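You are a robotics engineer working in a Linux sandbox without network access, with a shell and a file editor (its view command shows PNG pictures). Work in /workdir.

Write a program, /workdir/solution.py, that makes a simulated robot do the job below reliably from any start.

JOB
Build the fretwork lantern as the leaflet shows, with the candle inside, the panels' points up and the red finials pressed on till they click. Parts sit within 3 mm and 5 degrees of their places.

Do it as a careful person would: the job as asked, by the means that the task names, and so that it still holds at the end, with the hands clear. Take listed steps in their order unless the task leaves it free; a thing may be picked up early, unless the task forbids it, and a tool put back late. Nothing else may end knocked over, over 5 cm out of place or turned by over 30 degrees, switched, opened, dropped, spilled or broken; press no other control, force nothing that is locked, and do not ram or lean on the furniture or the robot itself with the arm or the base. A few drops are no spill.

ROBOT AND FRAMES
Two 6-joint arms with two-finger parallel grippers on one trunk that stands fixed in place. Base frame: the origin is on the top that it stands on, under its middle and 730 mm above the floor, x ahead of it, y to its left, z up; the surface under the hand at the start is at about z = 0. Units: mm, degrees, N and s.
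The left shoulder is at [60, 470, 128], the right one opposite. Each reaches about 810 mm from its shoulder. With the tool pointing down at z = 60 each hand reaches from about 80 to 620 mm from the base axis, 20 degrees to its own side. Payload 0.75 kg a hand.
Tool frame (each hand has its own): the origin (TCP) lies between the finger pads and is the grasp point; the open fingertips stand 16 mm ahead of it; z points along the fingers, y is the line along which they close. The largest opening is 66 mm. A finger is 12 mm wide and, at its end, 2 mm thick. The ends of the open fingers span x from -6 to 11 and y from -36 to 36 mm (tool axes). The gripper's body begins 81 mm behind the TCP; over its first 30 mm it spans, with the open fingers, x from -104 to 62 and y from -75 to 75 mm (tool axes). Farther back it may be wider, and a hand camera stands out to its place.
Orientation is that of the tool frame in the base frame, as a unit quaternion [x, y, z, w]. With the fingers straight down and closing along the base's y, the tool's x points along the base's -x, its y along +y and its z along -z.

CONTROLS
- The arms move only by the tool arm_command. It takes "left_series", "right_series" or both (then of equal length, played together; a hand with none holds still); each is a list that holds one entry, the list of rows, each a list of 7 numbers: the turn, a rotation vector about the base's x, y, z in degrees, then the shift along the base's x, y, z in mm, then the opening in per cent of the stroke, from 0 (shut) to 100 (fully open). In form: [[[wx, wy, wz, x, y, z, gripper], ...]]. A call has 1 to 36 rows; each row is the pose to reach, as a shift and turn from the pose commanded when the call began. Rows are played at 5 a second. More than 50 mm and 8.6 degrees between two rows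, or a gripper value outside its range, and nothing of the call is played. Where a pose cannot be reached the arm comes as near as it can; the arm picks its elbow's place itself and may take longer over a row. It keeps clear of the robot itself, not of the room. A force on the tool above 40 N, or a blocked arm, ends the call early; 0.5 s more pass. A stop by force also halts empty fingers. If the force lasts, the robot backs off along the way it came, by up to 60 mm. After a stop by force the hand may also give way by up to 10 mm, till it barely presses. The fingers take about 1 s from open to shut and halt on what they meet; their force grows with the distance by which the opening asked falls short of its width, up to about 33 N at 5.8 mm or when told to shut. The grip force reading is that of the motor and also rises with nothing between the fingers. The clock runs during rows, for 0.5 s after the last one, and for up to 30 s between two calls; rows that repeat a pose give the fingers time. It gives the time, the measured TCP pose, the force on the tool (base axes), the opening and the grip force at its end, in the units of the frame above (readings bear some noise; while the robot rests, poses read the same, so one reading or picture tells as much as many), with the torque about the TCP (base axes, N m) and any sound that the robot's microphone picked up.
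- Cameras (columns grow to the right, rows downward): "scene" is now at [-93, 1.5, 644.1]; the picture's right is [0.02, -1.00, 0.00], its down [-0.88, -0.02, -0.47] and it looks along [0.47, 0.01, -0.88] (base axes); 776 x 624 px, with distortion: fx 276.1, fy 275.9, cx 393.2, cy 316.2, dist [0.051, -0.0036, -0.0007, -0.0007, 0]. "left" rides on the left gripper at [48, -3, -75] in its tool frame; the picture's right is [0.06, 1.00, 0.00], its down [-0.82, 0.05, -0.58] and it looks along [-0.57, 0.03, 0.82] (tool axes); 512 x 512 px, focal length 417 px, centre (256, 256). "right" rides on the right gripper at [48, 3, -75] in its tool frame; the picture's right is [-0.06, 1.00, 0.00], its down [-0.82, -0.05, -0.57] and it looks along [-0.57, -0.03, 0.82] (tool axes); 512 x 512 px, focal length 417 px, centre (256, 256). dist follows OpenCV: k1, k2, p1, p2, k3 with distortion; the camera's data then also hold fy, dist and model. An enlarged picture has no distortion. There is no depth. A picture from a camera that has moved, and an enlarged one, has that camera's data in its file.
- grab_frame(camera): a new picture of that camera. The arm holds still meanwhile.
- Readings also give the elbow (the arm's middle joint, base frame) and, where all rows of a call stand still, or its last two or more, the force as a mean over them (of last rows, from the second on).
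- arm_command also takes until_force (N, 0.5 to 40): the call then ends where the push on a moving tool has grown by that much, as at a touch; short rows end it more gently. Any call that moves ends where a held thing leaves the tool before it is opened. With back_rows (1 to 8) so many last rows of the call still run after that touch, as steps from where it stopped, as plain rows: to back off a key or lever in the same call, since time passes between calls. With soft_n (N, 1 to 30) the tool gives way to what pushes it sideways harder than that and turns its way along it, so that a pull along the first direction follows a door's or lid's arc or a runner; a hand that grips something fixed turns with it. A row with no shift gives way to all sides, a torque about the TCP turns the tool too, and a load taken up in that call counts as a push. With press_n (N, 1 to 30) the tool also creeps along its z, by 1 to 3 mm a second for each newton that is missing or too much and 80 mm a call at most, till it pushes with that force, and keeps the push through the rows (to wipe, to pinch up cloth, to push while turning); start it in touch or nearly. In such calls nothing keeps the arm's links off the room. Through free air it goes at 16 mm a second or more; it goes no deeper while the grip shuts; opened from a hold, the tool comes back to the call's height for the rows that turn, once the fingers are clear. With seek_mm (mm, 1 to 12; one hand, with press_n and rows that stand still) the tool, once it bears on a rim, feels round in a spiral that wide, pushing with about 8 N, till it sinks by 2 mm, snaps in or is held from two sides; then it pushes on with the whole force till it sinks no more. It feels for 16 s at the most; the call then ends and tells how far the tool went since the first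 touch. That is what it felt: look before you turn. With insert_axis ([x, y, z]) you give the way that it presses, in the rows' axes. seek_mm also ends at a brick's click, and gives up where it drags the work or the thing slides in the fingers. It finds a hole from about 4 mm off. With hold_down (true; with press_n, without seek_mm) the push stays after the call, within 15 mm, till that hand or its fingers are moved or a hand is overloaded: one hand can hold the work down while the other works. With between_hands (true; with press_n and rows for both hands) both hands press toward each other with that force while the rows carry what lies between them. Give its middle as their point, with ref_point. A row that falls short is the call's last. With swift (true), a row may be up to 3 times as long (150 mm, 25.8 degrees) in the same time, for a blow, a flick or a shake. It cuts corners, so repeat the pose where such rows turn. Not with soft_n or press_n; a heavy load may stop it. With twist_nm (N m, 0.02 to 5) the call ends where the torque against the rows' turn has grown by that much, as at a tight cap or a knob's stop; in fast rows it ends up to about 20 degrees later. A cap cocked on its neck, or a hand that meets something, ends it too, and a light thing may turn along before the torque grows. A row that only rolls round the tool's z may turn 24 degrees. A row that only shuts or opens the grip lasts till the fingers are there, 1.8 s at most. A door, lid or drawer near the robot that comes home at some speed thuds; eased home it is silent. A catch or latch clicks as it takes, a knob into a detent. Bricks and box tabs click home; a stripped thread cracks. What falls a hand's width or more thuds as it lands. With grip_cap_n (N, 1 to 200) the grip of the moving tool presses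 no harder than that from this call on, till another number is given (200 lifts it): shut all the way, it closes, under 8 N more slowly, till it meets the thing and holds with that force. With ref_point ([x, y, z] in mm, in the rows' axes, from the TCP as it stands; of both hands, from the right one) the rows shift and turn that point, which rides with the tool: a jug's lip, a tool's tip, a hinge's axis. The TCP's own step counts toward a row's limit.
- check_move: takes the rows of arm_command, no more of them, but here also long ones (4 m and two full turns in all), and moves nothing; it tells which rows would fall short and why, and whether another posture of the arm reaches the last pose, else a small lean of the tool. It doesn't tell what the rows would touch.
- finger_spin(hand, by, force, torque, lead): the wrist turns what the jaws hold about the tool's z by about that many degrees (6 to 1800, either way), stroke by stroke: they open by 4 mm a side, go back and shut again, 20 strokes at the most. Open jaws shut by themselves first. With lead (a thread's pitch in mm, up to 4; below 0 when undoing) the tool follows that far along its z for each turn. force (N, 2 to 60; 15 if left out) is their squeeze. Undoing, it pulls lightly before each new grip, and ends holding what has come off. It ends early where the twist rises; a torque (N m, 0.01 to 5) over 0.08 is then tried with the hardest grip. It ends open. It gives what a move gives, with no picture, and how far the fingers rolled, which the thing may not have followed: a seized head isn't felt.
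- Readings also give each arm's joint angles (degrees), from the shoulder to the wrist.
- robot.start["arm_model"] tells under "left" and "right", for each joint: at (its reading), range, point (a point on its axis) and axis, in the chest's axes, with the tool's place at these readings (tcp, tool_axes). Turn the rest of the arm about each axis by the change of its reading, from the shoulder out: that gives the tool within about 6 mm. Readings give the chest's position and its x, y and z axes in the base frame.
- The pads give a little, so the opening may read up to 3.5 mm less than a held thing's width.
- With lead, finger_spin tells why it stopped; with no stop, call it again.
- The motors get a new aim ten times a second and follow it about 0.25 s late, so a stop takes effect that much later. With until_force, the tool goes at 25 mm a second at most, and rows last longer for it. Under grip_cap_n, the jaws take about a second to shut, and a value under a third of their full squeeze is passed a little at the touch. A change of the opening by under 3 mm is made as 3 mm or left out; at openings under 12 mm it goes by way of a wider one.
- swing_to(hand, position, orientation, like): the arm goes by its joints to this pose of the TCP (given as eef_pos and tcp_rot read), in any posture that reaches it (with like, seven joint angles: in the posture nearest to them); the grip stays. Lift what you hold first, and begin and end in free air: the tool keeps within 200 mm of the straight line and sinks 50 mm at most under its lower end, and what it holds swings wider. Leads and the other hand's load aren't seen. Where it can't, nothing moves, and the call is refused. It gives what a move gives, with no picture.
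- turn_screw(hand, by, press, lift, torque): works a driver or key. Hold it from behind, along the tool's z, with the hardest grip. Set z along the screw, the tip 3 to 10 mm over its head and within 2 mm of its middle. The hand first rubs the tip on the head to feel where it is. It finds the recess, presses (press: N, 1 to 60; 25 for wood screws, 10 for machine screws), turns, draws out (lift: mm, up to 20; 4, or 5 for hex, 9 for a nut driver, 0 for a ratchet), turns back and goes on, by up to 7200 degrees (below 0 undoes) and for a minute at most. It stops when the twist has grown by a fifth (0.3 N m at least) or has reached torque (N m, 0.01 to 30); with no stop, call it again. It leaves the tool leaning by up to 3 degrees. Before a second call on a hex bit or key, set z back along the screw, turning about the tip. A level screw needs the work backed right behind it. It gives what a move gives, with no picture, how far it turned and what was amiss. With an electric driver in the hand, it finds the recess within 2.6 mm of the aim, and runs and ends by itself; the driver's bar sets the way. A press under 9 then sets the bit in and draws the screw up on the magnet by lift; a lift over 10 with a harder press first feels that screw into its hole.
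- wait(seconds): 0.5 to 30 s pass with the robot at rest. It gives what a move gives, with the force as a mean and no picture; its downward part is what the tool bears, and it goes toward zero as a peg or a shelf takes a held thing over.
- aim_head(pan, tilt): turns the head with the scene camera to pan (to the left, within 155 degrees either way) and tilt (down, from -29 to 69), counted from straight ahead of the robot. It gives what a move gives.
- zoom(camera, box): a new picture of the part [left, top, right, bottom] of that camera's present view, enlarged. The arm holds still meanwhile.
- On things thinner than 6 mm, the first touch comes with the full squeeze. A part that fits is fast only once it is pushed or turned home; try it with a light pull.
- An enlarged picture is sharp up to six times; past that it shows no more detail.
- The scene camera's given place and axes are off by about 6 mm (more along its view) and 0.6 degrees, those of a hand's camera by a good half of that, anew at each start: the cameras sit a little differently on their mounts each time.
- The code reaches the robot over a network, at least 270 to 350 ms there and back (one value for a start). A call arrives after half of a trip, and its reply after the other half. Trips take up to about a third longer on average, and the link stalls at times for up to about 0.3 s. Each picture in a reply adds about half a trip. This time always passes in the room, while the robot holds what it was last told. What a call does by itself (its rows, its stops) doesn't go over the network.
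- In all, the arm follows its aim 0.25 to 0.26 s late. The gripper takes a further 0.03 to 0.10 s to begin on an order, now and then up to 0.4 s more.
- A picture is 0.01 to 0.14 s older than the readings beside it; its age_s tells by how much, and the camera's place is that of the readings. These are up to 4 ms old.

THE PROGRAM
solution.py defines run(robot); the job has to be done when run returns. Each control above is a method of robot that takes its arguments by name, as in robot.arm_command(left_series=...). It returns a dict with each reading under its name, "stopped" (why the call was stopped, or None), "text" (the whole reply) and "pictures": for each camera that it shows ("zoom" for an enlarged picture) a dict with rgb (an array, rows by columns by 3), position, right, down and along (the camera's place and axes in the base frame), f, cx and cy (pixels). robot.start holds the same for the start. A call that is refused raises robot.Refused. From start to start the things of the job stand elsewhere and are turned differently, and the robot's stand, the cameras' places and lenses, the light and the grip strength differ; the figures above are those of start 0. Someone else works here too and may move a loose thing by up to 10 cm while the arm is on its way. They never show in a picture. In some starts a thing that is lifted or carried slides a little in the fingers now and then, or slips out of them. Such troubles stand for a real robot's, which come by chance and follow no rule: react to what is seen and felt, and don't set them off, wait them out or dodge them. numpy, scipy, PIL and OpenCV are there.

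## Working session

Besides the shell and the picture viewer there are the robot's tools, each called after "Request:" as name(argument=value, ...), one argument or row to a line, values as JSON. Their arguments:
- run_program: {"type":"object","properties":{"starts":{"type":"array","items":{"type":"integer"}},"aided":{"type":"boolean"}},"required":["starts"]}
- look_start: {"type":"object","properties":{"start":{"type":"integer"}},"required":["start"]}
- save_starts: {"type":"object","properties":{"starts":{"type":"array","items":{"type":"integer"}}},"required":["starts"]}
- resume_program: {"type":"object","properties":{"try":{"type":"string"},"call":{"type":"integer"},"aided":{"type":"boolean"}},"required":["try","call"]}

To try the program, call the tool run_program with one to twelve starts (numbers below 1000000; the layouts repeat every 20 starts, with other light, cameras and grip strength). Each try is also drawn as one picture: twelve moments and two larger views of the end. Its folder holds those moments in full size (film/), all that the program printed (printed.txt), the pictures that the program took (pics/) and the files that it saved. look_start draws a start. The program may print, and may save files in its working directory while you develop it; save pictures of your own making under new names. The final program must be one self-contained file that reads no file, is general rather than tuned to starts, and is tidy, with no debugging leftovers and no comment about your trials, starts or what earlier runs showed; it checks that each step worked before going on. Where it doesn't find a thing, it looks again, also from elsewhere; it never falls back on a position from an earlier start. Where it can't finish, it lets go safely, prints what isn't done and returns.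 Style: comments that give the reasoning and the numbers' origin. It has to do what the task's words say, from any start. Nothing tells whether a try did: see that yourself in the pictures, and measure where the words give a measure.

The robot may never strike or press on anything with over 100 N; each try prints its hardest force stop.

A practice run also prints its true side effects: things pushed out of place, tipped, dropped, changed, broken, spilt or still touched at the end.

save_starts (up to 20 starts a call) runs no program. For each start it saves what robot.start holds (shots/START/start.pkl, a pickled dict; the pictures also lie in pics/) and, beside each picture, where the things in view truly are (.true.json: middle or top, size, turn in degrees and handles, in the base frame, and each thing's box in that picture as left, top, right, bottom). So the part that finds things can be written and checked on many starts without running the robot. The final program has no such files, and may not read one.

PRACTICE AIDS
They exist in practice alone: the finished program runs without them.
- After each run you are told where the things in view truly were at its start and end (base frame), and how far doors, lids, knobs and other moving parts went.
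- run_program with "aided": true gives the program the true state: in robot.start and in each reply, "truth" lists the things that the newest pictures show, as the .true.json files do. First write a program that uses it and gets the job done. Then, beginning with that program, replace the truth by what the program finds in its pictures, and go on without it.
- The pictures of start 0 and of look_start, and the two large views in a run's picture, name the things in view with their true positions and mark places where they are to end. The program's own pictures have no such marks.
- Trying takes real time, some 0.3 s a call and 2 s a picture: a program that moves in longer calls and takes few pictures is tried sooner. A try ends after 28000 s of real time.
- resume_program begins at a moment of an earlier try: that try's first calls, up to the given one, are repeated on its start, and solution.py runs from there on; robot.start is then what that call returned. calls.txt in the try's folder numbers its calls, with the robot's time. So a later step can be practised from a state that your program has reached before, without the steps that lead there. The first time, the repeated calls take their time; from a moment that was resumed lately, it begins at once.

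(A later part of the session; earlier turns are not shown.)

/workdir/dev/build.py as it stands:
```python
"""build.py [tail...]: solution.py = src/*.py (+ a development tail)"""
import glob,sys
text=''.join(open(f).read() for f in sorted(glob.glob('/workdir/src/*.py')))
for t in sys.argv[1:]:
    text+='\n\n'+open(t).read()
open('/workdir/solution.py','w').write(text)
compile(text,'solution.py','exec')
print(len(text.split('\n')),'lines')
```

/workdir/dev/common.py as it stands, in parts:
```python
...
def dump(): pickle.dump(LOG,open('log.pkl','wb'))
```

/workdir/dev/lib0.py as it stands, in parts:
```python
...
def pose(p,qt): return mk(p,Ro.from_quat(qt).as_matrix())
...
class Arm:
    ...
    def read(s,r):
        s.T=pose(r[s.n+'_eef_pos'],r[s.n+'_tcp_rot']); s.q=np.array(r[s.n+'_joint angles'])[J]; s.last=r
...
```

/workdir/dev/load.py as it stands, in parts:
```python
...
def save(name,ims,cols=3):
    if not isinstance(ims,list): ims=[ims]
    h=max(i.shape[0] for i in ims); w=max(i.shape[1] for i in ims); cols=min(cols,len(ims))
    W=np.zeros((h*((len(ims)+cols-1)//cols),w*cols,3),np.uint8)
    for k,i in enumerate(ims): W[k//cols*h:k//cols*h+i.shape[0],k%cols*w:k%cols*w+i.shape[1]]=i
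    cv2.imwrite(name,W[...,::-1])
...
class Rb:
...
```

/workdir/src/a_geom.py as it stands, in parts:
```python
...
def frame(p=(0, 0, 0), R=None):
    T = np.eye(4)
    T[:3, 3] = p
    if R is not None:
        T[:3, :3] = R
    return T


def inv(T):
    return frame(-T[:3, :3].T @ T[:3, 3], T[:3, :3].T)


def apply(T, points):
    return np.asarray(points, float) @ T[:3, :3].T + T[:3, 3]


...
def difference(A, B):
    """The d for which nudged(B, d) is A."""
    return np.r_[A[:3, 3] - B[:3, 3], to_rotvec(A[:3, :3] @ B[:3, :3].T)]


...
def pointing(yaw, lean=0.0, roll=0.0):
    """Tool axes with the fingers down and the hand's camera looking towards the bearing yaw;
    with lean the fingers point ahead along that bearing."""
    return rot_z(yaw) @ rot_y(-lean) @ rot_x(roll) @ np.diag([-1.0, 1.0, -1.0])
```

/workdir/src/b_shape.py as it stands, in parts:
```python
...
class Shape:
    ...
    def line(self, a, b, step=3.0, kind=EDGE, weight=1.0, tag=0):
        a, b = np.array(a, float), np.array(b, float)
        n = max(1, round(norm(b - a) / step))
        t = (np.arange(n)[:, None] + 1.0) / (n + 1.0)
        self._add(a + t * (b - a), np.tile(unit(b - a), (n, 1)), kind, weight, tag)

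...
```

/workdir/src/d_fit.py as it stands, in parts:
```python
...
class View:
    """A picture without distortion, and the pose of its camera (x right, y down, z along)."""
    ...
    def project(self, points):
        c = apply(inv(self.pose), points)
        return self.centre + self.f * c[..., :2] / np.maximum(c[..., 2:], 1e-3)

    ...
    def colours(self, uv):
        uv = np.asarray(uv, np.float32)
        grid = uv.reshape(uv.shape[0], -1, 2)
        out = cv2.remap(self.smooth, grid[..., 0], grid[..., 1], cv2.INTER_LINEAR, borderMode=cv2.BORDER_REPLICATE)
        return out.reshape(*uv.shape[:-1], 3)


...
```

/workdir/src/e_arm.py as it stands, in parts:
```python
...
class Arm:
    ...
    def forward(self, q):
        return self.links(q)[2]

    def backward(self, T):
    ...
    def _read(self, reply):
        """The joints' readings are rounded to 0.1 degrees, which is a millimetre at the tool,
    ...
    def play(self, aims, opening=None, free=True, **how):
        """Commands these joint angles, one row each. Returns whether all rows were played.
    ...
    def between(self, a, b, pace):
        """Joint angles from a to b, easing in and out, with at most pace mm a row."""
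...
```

```bash
cd /workdir; cat > /tmp/e.py <<'E'
exec(open('/workdir/dev/load.py').read())
d=sorted(glob.glob('/workdir/runs/*_start0/'))[-1]
H=pickle.load(open(d+'hands.pkl','rb'))
save('/tmp/m.png',[(255*(h[k]['rgb']/255.)**.6).astype(np.uint8) for h in H for k in (0,3)][:8],4)
log=pickle.load(open(d+'log.pkl','rb')); a=Arm(Rb(0),'left')
for e in log[-54:]:
    if e['goal'] is not None: print(len(e['aims']),'err',e['q']-e['goal'],'mm',difference(a.forward(e['q']),a.forward(e['goal']))[:3],'da',e['aim']-e['aims'][-1],'band',e['band'])
E
python3 /tmp/e.py
```

```text
11 err [ 0.61  0.58 -0.54 -0.96  0.49  0.75] mm [-0.4  -1.44 -1.28] da [ 0.6   0.56 -0.52 -0.96  0.49  0.74] band [0.32 0.51 0.52 0.09 0.19 0.33]
2 err [-0.13  0.29 -0.02  0.04 -0.21  0.05] mm [ 1.27 -0.61 -1.97] da [-0.08  0.16 -0.01  0.03 -0.13  0.03] band [0.32 0.54 0.53 0.09 0.16 0.34]
2 err [ 0.08  0.05  0.02  0.04  0.19 -0.15] mm [-0.92  0.28 -0.47] da [ 0.04  0.02  0.    0.02  0.11 -0.06] band [0.31 0.54 0.53 0.11 0.12 0.32]
2 err [ 0.02 -0.15 -0.01 -0.26 -0.11 -0.15] mm [0.77 0.18 1.13] da [ 0.01 -0.04  0.   -0.17 -0.06 -0.06] band [0.31 0.54 0.53 0.09 0.1  0.35]
2 err [ 0.02 -0.1   0.05 -0.06  0.19  0.15] mm [-0.41  0.88  0.44] da [ 0.   -0.03  0.   -0.04  0.12  0.05] band [0.31 0.55 0.53 0.1  0.08 0.33]
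5 err [-0.01 -0.04  0.09  0.14  0.13 -0.05] mm [-0.75  0.58 -0.2 ] da [ 0.   -0.03  0.06  0.14  0.13 -0.04] band [0.31 0.55 0.52 0.1  0.08 0.33]
2 err [ 0.02 -0.04 -0.13 -0.26 -0.27  0.35] mm [ 1.37 -0.93  1.  ] da [ 0.    0.   -0.06 -0.18 -0.22  0.18] band [0.31 0.55 0.51 0.08 0.08 0.29]
2 err [ 0.   -0.   -0.02  0.14  0.03 -0.25] mm [-0.46 -0.22  0.11] da [ 0.    0.   -0.01  0.11  0.02 -0.12] band [0.31 0.55 0.51 0.08 0.08 0.27]
2 err [ 0.02 -0.04  0.05 -0.26 -0.07  0.05] mm [0.65 0.36 0.  ] da [ 0.    0.    0.   -0.19 -0.05  0.02] band [0.31 0.55 0.51 0.08 0.08 0.27]
11 err [-0.43  0.51 -0.63  1.34  1.14 -0.48] mm [-1.99 -0.72  0.11] da [-0.42  0.49 -0.62  1.34  1.14 -0.47] band [0.31 0.55 0.52 0.08 0.08 0.27]
2 err [-0.18  0.09 -0.18  0.14  0.14 -0.48] mm [0.7  0.18 0.4 ] da [-0.11  0.05 -0.1   0.1   0.11 -0.3 ] band [0.33 0.55 0.52 0.11 0.11 0.34]
2 err [ 0.08  0.1  -0.02 -0.26 -0.16 -0.18] mm [ 0.8  -0.31 -0.48] da [ 0.03  0.04 -0.01 -0.18 -0.11 -0.06] band [0.33 0.55 0.52 0.1  0.1  0.35]
2 err [ 0.01 -0.13  0.   -0.16 -0.06  0.12] mm [0.38 0.29 0.81] da [ 0.   -0.04  0.   -0.1  -0.04  0.04] band [0.33 0.55 0.52 0.14 0.12 0.35]
2 err [-0.06  0.04 -0.03  0.24  0.24 -0.08] mm [-0.81  0.2  -0.09] da [ 0.    0.01  0.    0.14  0.16 -0.03] band [0.33 0.55 0.52 0.13 0.1  0.34]
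5 err [-0.09 -0.05  0.14  0.24  0.04 -0.08] mm [-0.71  0.4  -0.42] da [-0.08 -0.03  0.1   0.23  0.04 -0.07] band [0.33 0.55 0.52 0.13 0.1  0.34]
2 err [ 0.   -0.03 -0.01 -0.16 -0.16  0.12] mm [ 0.78 -0.09  0.28] da [ 0.   -0.01 -0.   -0.11 -0.12  0.06] band [0.33 0.55 0.52 0.13 0.1  0.34]
2 err [ 0.02 -0.07 -0.05 -0.06  0.04 -0.08] mm [0.08 0.02 0.68] da [ 0.    0.    0.   -0.04  0.02 -0.03] band [0.33 0.55 0.52 0.14 0.09 0.33]
2 err [ 0.05 -0.03  0.35 -0.06 -0.26  0.22] mm [-0.51  0.41 -1.62] da [ 0.   -0.01  0.11 -0.04 -0.18  0.08] band [0.33 0.55 0.49 0.15 0.08 0.31]
14 err [-0.85  0.44 -0.63  1.54  0.91 -0.74] mm [0.5  0.57 0.21] da [-0.83  0.42 -0.62  1.53  0.91 -0.73] band [0.33 0.55 0.49 0.14 0.08 0.31]
2 err [ 0.17  0.22  0.06 -0.06 -0.09 -0.14] mm [-0.7  -0.82 -1.88] da [ 0.11  0.12  0.03 -0.05 -0.07 -0.09] band [0.33 0.57 0.48 0.13 0.08 0.33]
2 err [-0.07  0.22 -0.52 -0.06  0.61 -0.04] mm [0.69 0.29 1.11] da [-0.04  0.08 -0.21 -0.04  0.43 -0.02] band [0.32 0.58 0.44 0.15 0.08 0.33]
2 err [ 0.15  0.05  0.05 -0.06 -0.29  0.26] mm [-0.32 -1.2  -0.58] da [ 0.07  0.02  0.02 -0.04 -0.23  0.13] band [0.31 0.58 0.43 0.15 0.08 0.32]
2 err [ 0.13 -0.04  0.12 -0.06  0.01 -0.24] mm [-0.91  0.09 -0.38] da [ 0.06 -0.01  0.04 -0.04  0.01 -0.11] band [0.32 0.58 0.45 0.15 0.08 0.29]
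5 err [-0.14  0.08 -0.15  0.04  0.25 -0.14] mm [0.67 0.58 0.19] da [-0.12  0.05 -0.11  0.04  0.24 -0.12] band [0.32 0.58 0.45 0.15 0.08 0.29]
2 err [ 0.23  0.16 -0.16 -0.16  0.05  0.26] mm [-0.65 -1.09 -0.3 ] da [ 0.12  0.07 -0.07 -0.1   0.04  0.14] band [0.29 0.59 0.45 0.12 0.08 0.29]
2 err [-0.03 -0.08  0.03  0.14 -0.25 -0.14] mm [ 0.08 -0.72  0.38] da [-0.01 -0.02  0.01  0.09 -0.2  -0.06] band [0.29 0.59 0.45 0.1  0.08 0.27]
2 err [-0.07 -0.04  0.06  0.04 -0.15 -0.14] mm [ 0.47 -0.03 -0.01] da [-0.03 -0.01  0.    0.02 -0.09 -0.05] band [0.3  0.59 0.45 0.11 0.12 0.28]
7 err [ 0.34 -0.2  -0.03 -0.76  0.38  0.3 ] mm [-0.46  1.38  1.49] da [ 0.34 -0.19 -0.03 -0.76  0.38  0.3 ] band [0.3  0.59 0.45 0.1  0.12 0.28]
2 err [-0.04  0.3  -0.03  0.04 -0.02  0.1 ] mm [ 0.43 -0.39 -1.8 ] da [-0.03  0.15  0.    0.03 -0.02  0.06] band [0.3  0.56 0.45 0.09 0.11 0.3 ]
2 err [ 0.03  0.02 -0.07 -0.06  0.08 -0.  ] mm [ 0.04 -0.01  0.19] da [ 0.01  0.01  0.   -0.04  0.05 -0.  ] band [0.3  0.56 0.45 0.08 0.1  0.3 ]
2 err [ 0.01  0.   -0.06  0.04  0.08 -0.  ] mm [-0.17 -0.1   0.3 ] da [ 0.    0.   -0.03  0.02  0.05  0.  ] band [0.3  0.56 0.45 0.08 0.11 0.3 ]
2 err [ 0.01  0.   -0.06  0.04  0.08 -0.  ] mm [-0.17 -0.1   0.3 ] da [ 0.    0.   -0.02  0.02  0.04  0.  ] band [0.3  0.56 0.45 0.09 0.12 0.3 ]
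5 err [ 0.01  0.    0.08 -0.06 -0.26 -0.  ] mm [ 0.42 -0.4  -0.43] da [ 0.    0.    0.06 -0.06 -0.26  0.  ] band [0.3  0.56 0.45 0.09 0.12 0.3 ]
2 err [ 0.02  0.04 -0.12  0.14  0.14 -0.  ] mm [-0.49 -0.39  0.36] da [ 0.    0.   -0.06  0.1   0.09  0.  ] band [0.3  0.56 0.44 0.08 0.09 0.3 ]
2 err [-0.05  0.02  0.02 -0.06 -0.26 -0.  ] mm [ 0.91 -0.41 -0.24] da [ 0.    0.    0.01 -0.05 -0.19  0.  ] band [0.3  0.56 0.43 0.08 0.08 0.3 ]
2 err [ 0.08  0.07 -0.05 -0.06  0.04  0.1 ] mm [-0.2  -0.29 -0.24] da [ 0.03  0.    0.   -0.04  0.03  0.  ] band [0.29 0.56 0.43 0.09 0.08 0.3 ]
17 err [ 0.8   0.35 -1.16 -1.06  1.75  1.12] mm [-0.7   0.56  4.38] da [ 0.79  0.34 -1.14 -1.06  1.75  1.1 ] band [0.29 0.57 0.44 0.09 0.08 0.29]
2 err [ 0.36  0.04 -0.13 -0.46 -0.05  0.32] mm [ 0.4  -0.65  0.48] da [ 0.26  0.02 -0.08 -0.44 -0.04  0.21] band [0.29 0.57 0.44 0.09 0.08 0.34]
2 err [ 0.02 -0.04  0.14 -0.06 -0.15 -0.08] mm [ 0.03  0.14 -0.53] da [ 0.01  0.    0.06 -0.05 -0.1  -0.03] band [0.29 0.57 0.44 0.09 0.12 0.33]
2 err [-0.07 -0.09  0.01  0.14  0.15 -0.08] mm [-0.58  0.42  0.36] da [ 0.    0.    0.01  0.11  0.09 -0.03] band [0.29 0.57 0.44 0.09 0.11 0.34]
2 err [-0.04  0.33 -0.03  0.14 -0.35  0.32] mm [ 0.93 -1.48 -1.43] da [-0.02  0.14  0.    0.09 -0.23  0.11] band [0.3  0.53 0.44 0.13 0.08 0.32]
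4 err [-0.06 -0.04  0.03  0.14  0.14 -0.38] mm [-0.59  0.35  0.03] da [-0.05 -0.03  0.02  0.13  0.14 -0.32] band [0.3  0.53 0.44 0.13 0.08 0.31]
2 err [-0.05 -0.    0.01 -0.06  0.04  0.02] mm [ 0.2   0.46 -0.06] da [-0.03  0.    0.   -0.04  0.03  0.01] band [0.3  0.53 0.44 0.13 0.08 0.31]
2 err [-0.04 -0.07  0.06 -0.06 -0.06  0.02] mm [0.22 0.35 0.03] da [-0.02  0.    0.   -0.03 -0.04  0.  ] band [0.3  0.53 0.44 0.15 0.08 0.31]
2 err [-0.01 -0.   -0.02  0.04  0.04  0.02] mm [-0.11 -0.04  0.14] da [-0.   -0.   -0.01  0.02  0.03  0.  ] band [0.3  0.53 0.44 0.14 0.08 0.31]
17 err [-0.86  0.89 -0.47  1.14  0.82 -0.73] mm [ 1.16  0.53 -2.93] da [-0.85  0.86 -0.46  1.13  0.82 -0.72] band [0.3  0.53 0.44 0.15 0.08 0.3 ]
2 err [ 0.24 -0.16  0.   -0.16 -0.08  0.17] mm [-0.74 -0.47  0.97] da [ 0.16 -0.09  0.   -0.13 -0.06  0.1 ] band [0.3  0.51 0.44 0.14 0.08 0.28]
2 err [-0.01  0.08  0.03 -0.06  0.02 -0.13] mm [ 0.16  0.22 -0.63] da [-0.    0.03  0.   -0.03  0.01 -0.06] band [0.3  0.5  0.44 0.16 0.08 0.26]
2 err [-0.05  0.05  0.01  0.34  0.02 -0.13] mm [-0.76 -0.36 -0.32] da [ 0.    0.02  0.    0.18  0.02 -0.06] band [0.3  0.51 0.44 0.13 0.08 0.28]
2 err [ 0.11  0.03 -0.03 -0.26  0.02  0.07] mm [ 0.25  0.04 -0.02] da [ 0.05  0.01  0.   -0.17  0.02  0.03] band [0.29 0.51 0.44 0.09 0.08 0.28]
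5 err [ 0.03  0.07 -0.24 -0.16  0.14  0.07] mm [ 0.62 -0.36  0.84] da [ 0.03  0.05 -0.19 -0.16  0.14  0.06] band [0.29 0.51 0.44 0.09 0.08 0.28]
2 err [-0.03 -0.23  0.33  0.14 -0.36 -0.13] mm [-0.46  0.21 -0.27] da [-0.02 -0.11  0.16  0.11 -0.3  -0.07] band [0.29 0.49 0.44 0.09 0.08 0.28]
2 err [-0.02 -0.11 -0.    0.14  0.14 -0.13] mm [-0.57  0.34  0.65] da [-0.01 -0.04 -0.    0.1   0.1  -0.07] band [0.29 0.49 0.44 0.12 0.08 0.29]
2 err [-0.03  0.13 -0.   -0.06  0.14  0.07] mm [ 0.13  0.53 -0.76] da [ 0.    0.04  0.   -0.04  0.1   0.02] band [0.29 0.49 0.44 0.12 0.1  0.29]
```

```bash
cd /workdir; cat > /tmp/f.py <<'E'
exec(open('/workdir/dev/load.py').read())
for s in (0,3):
    rb=Rb(s); log=pickle.load(open(f'/workdir/runs/008_start{s}/log.pkl','rb'))
    for n in ('left','right'):
        a=Arm(rb,n); A=[];B=[];C=[]
        for x in log:
            if x[0]=='pic' and x[1]==n:
                qp=a.backward(View(x[2]).pose@inv(a.mount)); r=x[4]
                qj=np.delete(r[n+'_joint angles'],2); qq=a.backward(frame(r[n+'_eef_pos'],Rotation.from_quat(r[n+'_tcp_rot']).as_matrix()))
                A.append(qj-qp);B.append(qq-qp);C.append(qj-qq)
        print(s,n,'joint-pic',np.std(A,axis=0),'quat-pic',np.std(B,axis=0),'joint-quat',np.std(C,axis=0))
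d=sorted(glob.glob('/workdir/runs/*_start0/'))[-1]
log=pickle.load(open(d+'log.pkl','rb'))
for e in log[-14:]: print(e['reply']['right_joint angles'],e['reply']['right_eef_pos'],e['reply']['right_tcp_rot'],e['reply']['right_elbow'])
E
python3 /tmp/f.py
```

```text
0 left joint-pic [0.05 0.21 0.39 0.04 0.17 0.06] quat-pic [0.04 0.21 0.39 0.09 0.18 0.09] joint-quat [0.03 0.04 0.08 0.06 0.08 0.07]
0 right joint-pic [0.06 0.13 0.22 0.08 0.13 0.07] quat-pic [0.05 0.12 0.22 0.12 0.16 0.09] joint-quat [0.03 0.06 0.11 0.06 0.11 0.06]
3 left joint-pic [0.09 0.21 0.33 0.12 0.23 0.11] quat-pic [0.09 0.22 0.34 0.1  0.22 0.1 ] joint-quat [0.04 0.05 0.08 0.05 0.09 0.07]
3 right joint-pic [0.06 0.15 0.28 0.1  0.2  0.09] quat-pic [0.05 0.15 0.29 0.1  0.19 0.1 ] joint-quat [0.03 0.07 0.11 0.06 0.09 0.06]
[29.7, -13.9, 0.0, 93.7, -3.7, 102.0, 29.2] [304.9, -344.6, 287.7] [0.002, 0.999, -0.035, 0.003] [47.9, -477.0, 434.1]
[29.7, -13.9, 0.0, 93.7, -3.7, 102.0, 29.2] [304.9, -344.6, 287.7] [0.002, 0.999, -0.035, 0.003] [47.9, -477.0, 434.1]
[29.7, -13.9, 0.0, 93.7, -3.7, 102.0, 29.2] [304.9, -344.6, 287.7] [0.002, 0.999, -0.035, 0.003] [47.9, -477.0, 434.1]
[29.7, -13.9, 0.0, 93.7, -3.7, 102.0, 29.2] [304.9, -344.6, 287.7] [0.002, 0.999, -0.035, 0.003] [47.9, -477.0, 434.1]
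[29.7, -13.9, 0.0, 93.7, -3.7, 102.0, 29.2] [304.9, -344.6, 287.7] [0.002, 0.999, -0.035, 0.003] [47.9, -477.0, 434.1]
[29.7, -13.9, 0.0, 93.7, -3.7, 102.0, 29.2] [304.9, -344.6, 287.7] [0.002, 0.999, -0.035, 0.003] [47.9, -477.0, 434.1]
[29.7, -13.9, 0.0, 93.7, -3.7, 102.0, 29.2] [304.9, -344.6, 287.7] [0.002, 0.999, -0.035, 0.003] [47.9, -477.0, 434.1]
[29.7, -13.9, 0.0, 93.7, -3.7, 102.0, 29.2] [304.9, -344.6, 287.7] [0.002, 0.999, -0.035, 0.003] [47.9, -477.0, 434.1]
[29.7, -13.9, 0.0, 93.7, -3.7, 102.0, 29.2] [304.9, -344.6, 287.7] [0.002, 0.999, -0.035, 0.003] [47.9, -477.0, 434.1]
[29.7, -13.9, 0.0, 93.7, -3.7, 102.0, 29.2] [304.9, -344.6, 287.7] [0.002, 0.999, -0.035, 0.003] [47.9, -477.0, 434.1]
[29.7, -13.9, 0.0, 93.7, -3.7, 102.0, 29.2] [304.9, -344.6, 287.7] [0.002, 0.999, -0.035, 0.003] [47.9, -477.0, 434.1]
[29.7, -13.9, 0.0, 93.7, -3.7, 102.0, 29.2] [304.9, -344.6, 287.7] [0.002, 0.999, -0.035, 0.003] [47.9, -477.0, 434.1]
[29.7, -13.9, 0.0, 93.7, -3.7, 102.0, 29.2] [304.9, -344.6, 287.7] [0.002, 0.999, -0.035, 0.003] [47.9, -477.0, 434.1]
[29.7, -13.9, 0.0, 93.7, -3.7, 102.0, 29.2] [304.9, -344.6, 287.7] [0.002, 0.999, -0.035, 0.003] [47.9, -477.0, 434.1]
```

View /tmp/m.png

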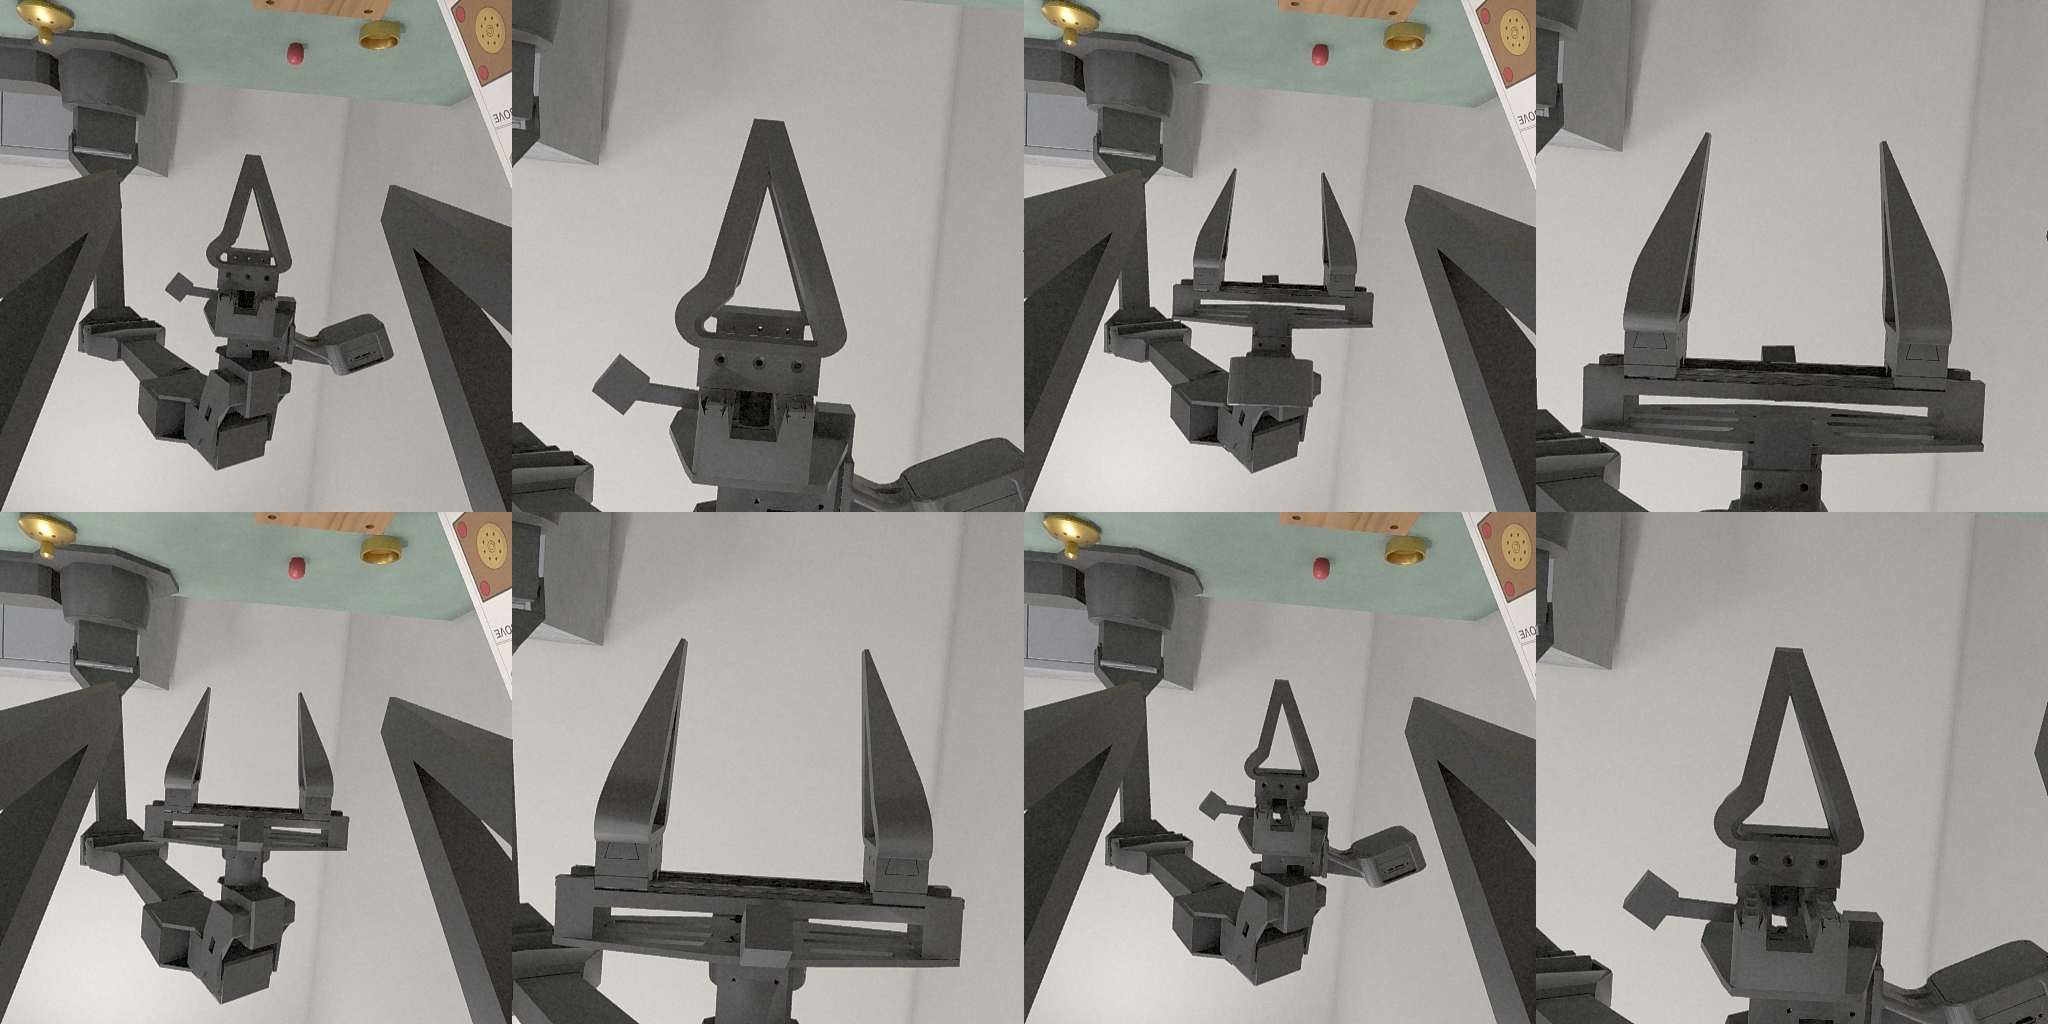

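```bash
cd /workdir; cp runs/012_start0/hands.pkl dev/hands.pkl; cp runs/011_start0/own.pkl dev/own.pkl; cp runs/011_start0/held.pkl dev/held.pkl; cat > dev/t_measure.py <<'E'
def run(robot):
    L=Arm(robot,'left'); out=[]
    def series(tag,aim):
        rows=[(L.reply['clock'],L.q.copy())]
        for t in (.5,.5,.5,1,1,2,4,8):
            L._read(robot.wait(seconds=t)); rows.append((L.reply['clock'],L.q.copy()))
        out.append((tag,aim.copy(),rows))
    series('start',L.aim)
    for p,yaw in (([250,50,200],0),([250,50,200],-90),([250,50,200],90),([180,300,200],0)):
        q=L.backward(frame(p,pointing(yaw)))
        L.play(L.between(L.aim,q,34),free=False); series('big',L.aim)
        if yaw==0:
          for d in (1.5,-1.5,.3):
            L.play([L.aim+d],free=False); series('step%s'%d,L.aim)
    G=frame([250,50,200],pointing(0))
    r=robot.swing_to(hand='left',position=[250,50,200],orientation=list(Rotation.from_matrix(G[:3,:3]).as_quat())); L._read(r); L.aim=L.backward(G); series('swing_to',L.aim)
    for d in (1.5,-1.5):
        L.play([L.aim+d],free=False); series('step%s'%d,L.aim)
    pickle.dump(out,open('out.pkl','wb'))
E
python3 dev/build.py dev/common.py dev/t_measure.py
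```

```text
858 lines
```

Request:
run_program(
  starts=[0],
)

```text
start 0: the program ran to its end; ended at 367 s after 125 calls; force stops 0; side effects: none; picture: runs/013_start0/film.png
truly, at the start (base frame, mm): lantern foot middle [220.0, 24.0, 11.0], turned 168.0 degrees; grooved post middle [173.0, 336.0, 75.0], turned 0.0 degrees; fretwork panel middle [303.0, 322.0, 56.0], turned 0.0 degrees; grooved post middle [173.0, 282.0, 75.0], turned 90.0 degrees; fretwork panel middle [303.0, 268.0, 56.0], turned 0.0 degrees; grooved post middle [173.0, 228.0, 75.0], turned -90.0 degrees; fretwork panel middle [303.0, 218.0, 56.0], turned 0.0 degrees; grooved post middle [173.0, 174.0, 75.0], turned 0.0 degrees; fretwork panel middle [303.0, 168.0, 56.0], turned 0.0 degrees; brass candle cup middle [429.0, -285.0, 7.0], turned 40.0 degrees; votive candle middle [160.0, -102.0, 20.0], turned -34.0 degrees; lantern roof middle [348.0, -155.0, 17.0], turned -90.0 degrees; brass cowl middle [40.0, -316.0, 20.0], turned -137.0 degrees; wooden finial middle [341.0, -352.0, 12.0], turned -132.0 degrees; wooden finial middle [384.0, 98.0, 12.0], turned -40.0 degrees; wooden finial middle [362.0, 46.0, 12.0], turned -123.0 degrees
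truly, at the end (base frame, mm): lantern foot middle [220.0, 24.0, 11.0], turned 168.0 degrees; grooved post middle [173.0, 336.0, 75.0], turned 0.0 degrees; fretwork panel middle [303.0, 322.0, 56.0], turned 0.0 degrees; grooved post middle [173.0, 282.0, 75.0], turned 90.0 degrees; fretwork panel middle [303.0, 268.0, 56.0], turned 0.0 degrees; grooved post middle [173.0, 228.0, 75.0], turned -90.0 degrees; fretwork panel middle [303.0, 218.0, 56.0], turned 0.0 degrees; grooved post middle [173.0, 174.0, 75.0], turned 0.0 degrees; fretwork panel middle [303.0, 168.0, 56.0], turned 0.0 degrees; brass candle cup middle [429.0, -285.0, 7.0], turned 40.0 degrees; votive candle middle [160.0, -102.0, 20.0], turned -34.0 degrees; lantern roof middle [348.0, -155.0, 17.0], turned -90.0 degrees; brass cowl middle [40.0, -316.0, 20.0], turned -137.0 degrees; wooden finial middle [341.0, -352.0, 12.0], turned -132.0 degrees; wooden finial middle [384.0, 98.0, 12.0], turned -40.0 degrees; wooden finial middle [362.0, 46.0, 12.0], turned -123.0 degrees
```

```bash
cd /workdir; cat > /tmp/f.py <<'E'
exec(open('/workdir/dev/load.py').read())
d=sorted(glob.glob('/workdir/runs/*_start0/'))[-1]
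for tag,aim,rows in pickle.load(open(d+'out.pkl','rb')):
    print(tag.ljust(9),*[ (r[1]-aim) for r in (rows[0],rows[1],rows[3],rows[-1])])
print([round(r[0]-rows[0][0],1) for r in rows])
E
python3 /tmp/f.py
```

```text
start     [0. 0. 0. 0. 0. 0.] [ 0.01  0.03 -0.04 -0.1   0.    0.  ] [ 0.01  0.03 -0.04 -0.1   0.    0.  ] [ 0.03 -0.    0.   -0.1  -0.1   0.  ]
big       [-0.19 -0.76  0.48 -0.1  -0.43 -0.26] [-0.14 -0.8   0.6  -0.2  -0.53 -0.26] [-0.13 -0.73  0.64 -0.2  -0.53 -0.26] [-0.04 -0.55  0.85 -0.2  -0.53 -0.16]
step1.5   [-0.05 -0.75  0.25 -0.5  -0.43 -0.16] [-0.07 -0.64  0.31 -0.4  -0.33 -0.06] [-0.05 -0.61  0.36 -0.4  -0.33 -0.06] [ 0.09 -0.43  0.56 -0.4  -0.23  0.04]
step-1.5  [ 0.33  1.02  0.66 -0.1   0.07  0.44] [ 0.33  0.96  0.61 -0.4  -0.23  0.44] [ 0.3   0.85  0.59 -0.4  -0.23  0.44] [ 0.35  0.49  0.54 -0.5  -0.33  0.44]
step0.3   [ 0.05  0.2   0.22 -0.5  -0.13  0.14] [ 0.06  0.2   0.24 -0.5  -0.13  0.14] [ 0.08  0.17  0.28 -0.5  -0.13  0.14] [ 0.17  0.09  0.41 -0.5  -0.13  0.14]
big       [-0.26  0.39 -0.2   1.1   1.17  0.04] [-0.27  0.4  -0.25  1.1   1.17 -0.06] [-0.33  0.42 -0.33  1.2   1.17 -0.06] [-0.44  0.51 -0.54  1.2   1.17 -0.16]
big       [ 0.37  0.78 -0.97 -1.1   1.97  0.14] [ 0.37  0.8  -1.03 -1.1   1.97  0.14] [ 0.38  0.83 -1.08 -1.1   1.97  0.14] [ 0.4   0.92 -1.25 -1.    1.97  0.24]
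big       [ 0.59 -0.45 -0.84 -0.2   0.69  0.92] [ 0.27 -0.42 -0.82 -0.1   0.69  0.72] [ 0.22 -0.42 -0.76 -0.1   0.69  0.72] [ 0.27 -0.6  -0.49 -0.2   0.69  0.52]
step1.5   [-0.36 -1.27 -0.78 -0.2   0.59 -0.18] [-0.17 -1.15 -0.59 -0.2   0.69 -0.08] [-0.16 -1.15 -0.56 -0.2   0.69 -0.08] [ 0.05 -1.2  -0.37 -0.2   0.79  0.02]
step-1.5  [ 0.24 -0.56  0.35  0.2   0.89  0.42] [ 0.19 -0.63  0.3   0.2   0.79  0.32] [ 0.23 -0.7   0.25  0.1   0.69  0.32] [ 0.12 -0.81 -0.15  0.    0.69  0.32]
step0.3   [-0.14 -1.11 -0.45 -0.2   0.39  0.02] [-0.13 -1.06 -0.39 -0.2   0.39  0.02] [-0.12 -0.99 -0.38 -0.2   0.49  0.02] [-0.1  -1.19 -0.06 -0.1   0.49  0.02]
swing_to  [-0.25  0.3   1.17  0.1  -0.13 -0.36] [-0.24  0.42  0.95  0.1  -0.03 -0.36] [-0.22  0.47  0.83  0.1  -0.03 -0.36] [-0.1   0.67  0.56  0.   -0.03 -0.26]
step1.5   [-0.25  0.38  0.18 -0.1  -0.23 -0.56] [-0.22  0.37  0.3  -0.1  -0.23 -0.46] [-0.21  0.38  0.4  -0.1  -0.23 -0.46] [-0.13  0.58  0.55 -0.1  -0.13 -0.36]
step-1.5  [ 0.11  1.65  1.42  0.3  -0.03  0.14] [ 0.11  1.48  1.31  0.2  -0.23  0.14] [ 0.06  1.45  1.22  0.2  -0.23  0.14] [ 0.04  1.13  1.    0.1  -0.23  0.14]
[0.0, 1.3, 2.7, 4.0, 5.8, 7.7, 10.5, 15.3, 24.2]
```

```bash
cd /workdir; cat > /tmp/g.py <<'E'
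exec(open('/workdir/dev/load.py').read())
H=pickle.load(open('/workdir/dev/hands.pkl','rb'))
ims=[]
for k,plane,zm in ((3,'x',0),(1,'y',0),(3,'x',1),(2,'y',1)):
    v=View(H[k][3 if zm else 0]); T=H[k][1]
    A=np.arange(-120,120,.25) if not zm else np.arange(-60,60,.125); Z=np.arange(-215,25,.25) if not zm else np.arange(-95,25,.125)
    aa,zz=np.meshgrid(A,Z); P=np.stack([aa,0*aa,zz] if plane=='x' else [0*aa,aa,zz],-1)
    im=v.colours(v.project(apply(T,P))); im=(255*(im/255.)**.55).astype(np.uint8).copy()
    st=20 if not zm else 10
    for a in range(int(A[0]),int(A[-1]),st):
        u=int((a-A[0])/(A[1]-A[0])); cv2.line(im,(u,0),(u,960),(255,255,0) if a else (255,0,0),1); cv2.putText(im,str(a),(u+2,12),0,.45,(255,0,0))
    for z in range(-200,25,st):
        u=int((z-Z[0])/(Z[1]-Z[0])); cv2.line(im,(0,u),(960,u),(255,255,0) if z else (255,0,0),1); cv2.putText(im,str(z),(2,u-2),0,.45,(255,0,0))
    ims.append(cv2.resize(im,(800,800),interpolation=cv2.INTER_AREA))
save('/tmp/m.png',ims,2)
E
python3 /tmp/g.py
```

```text
(no output)
```

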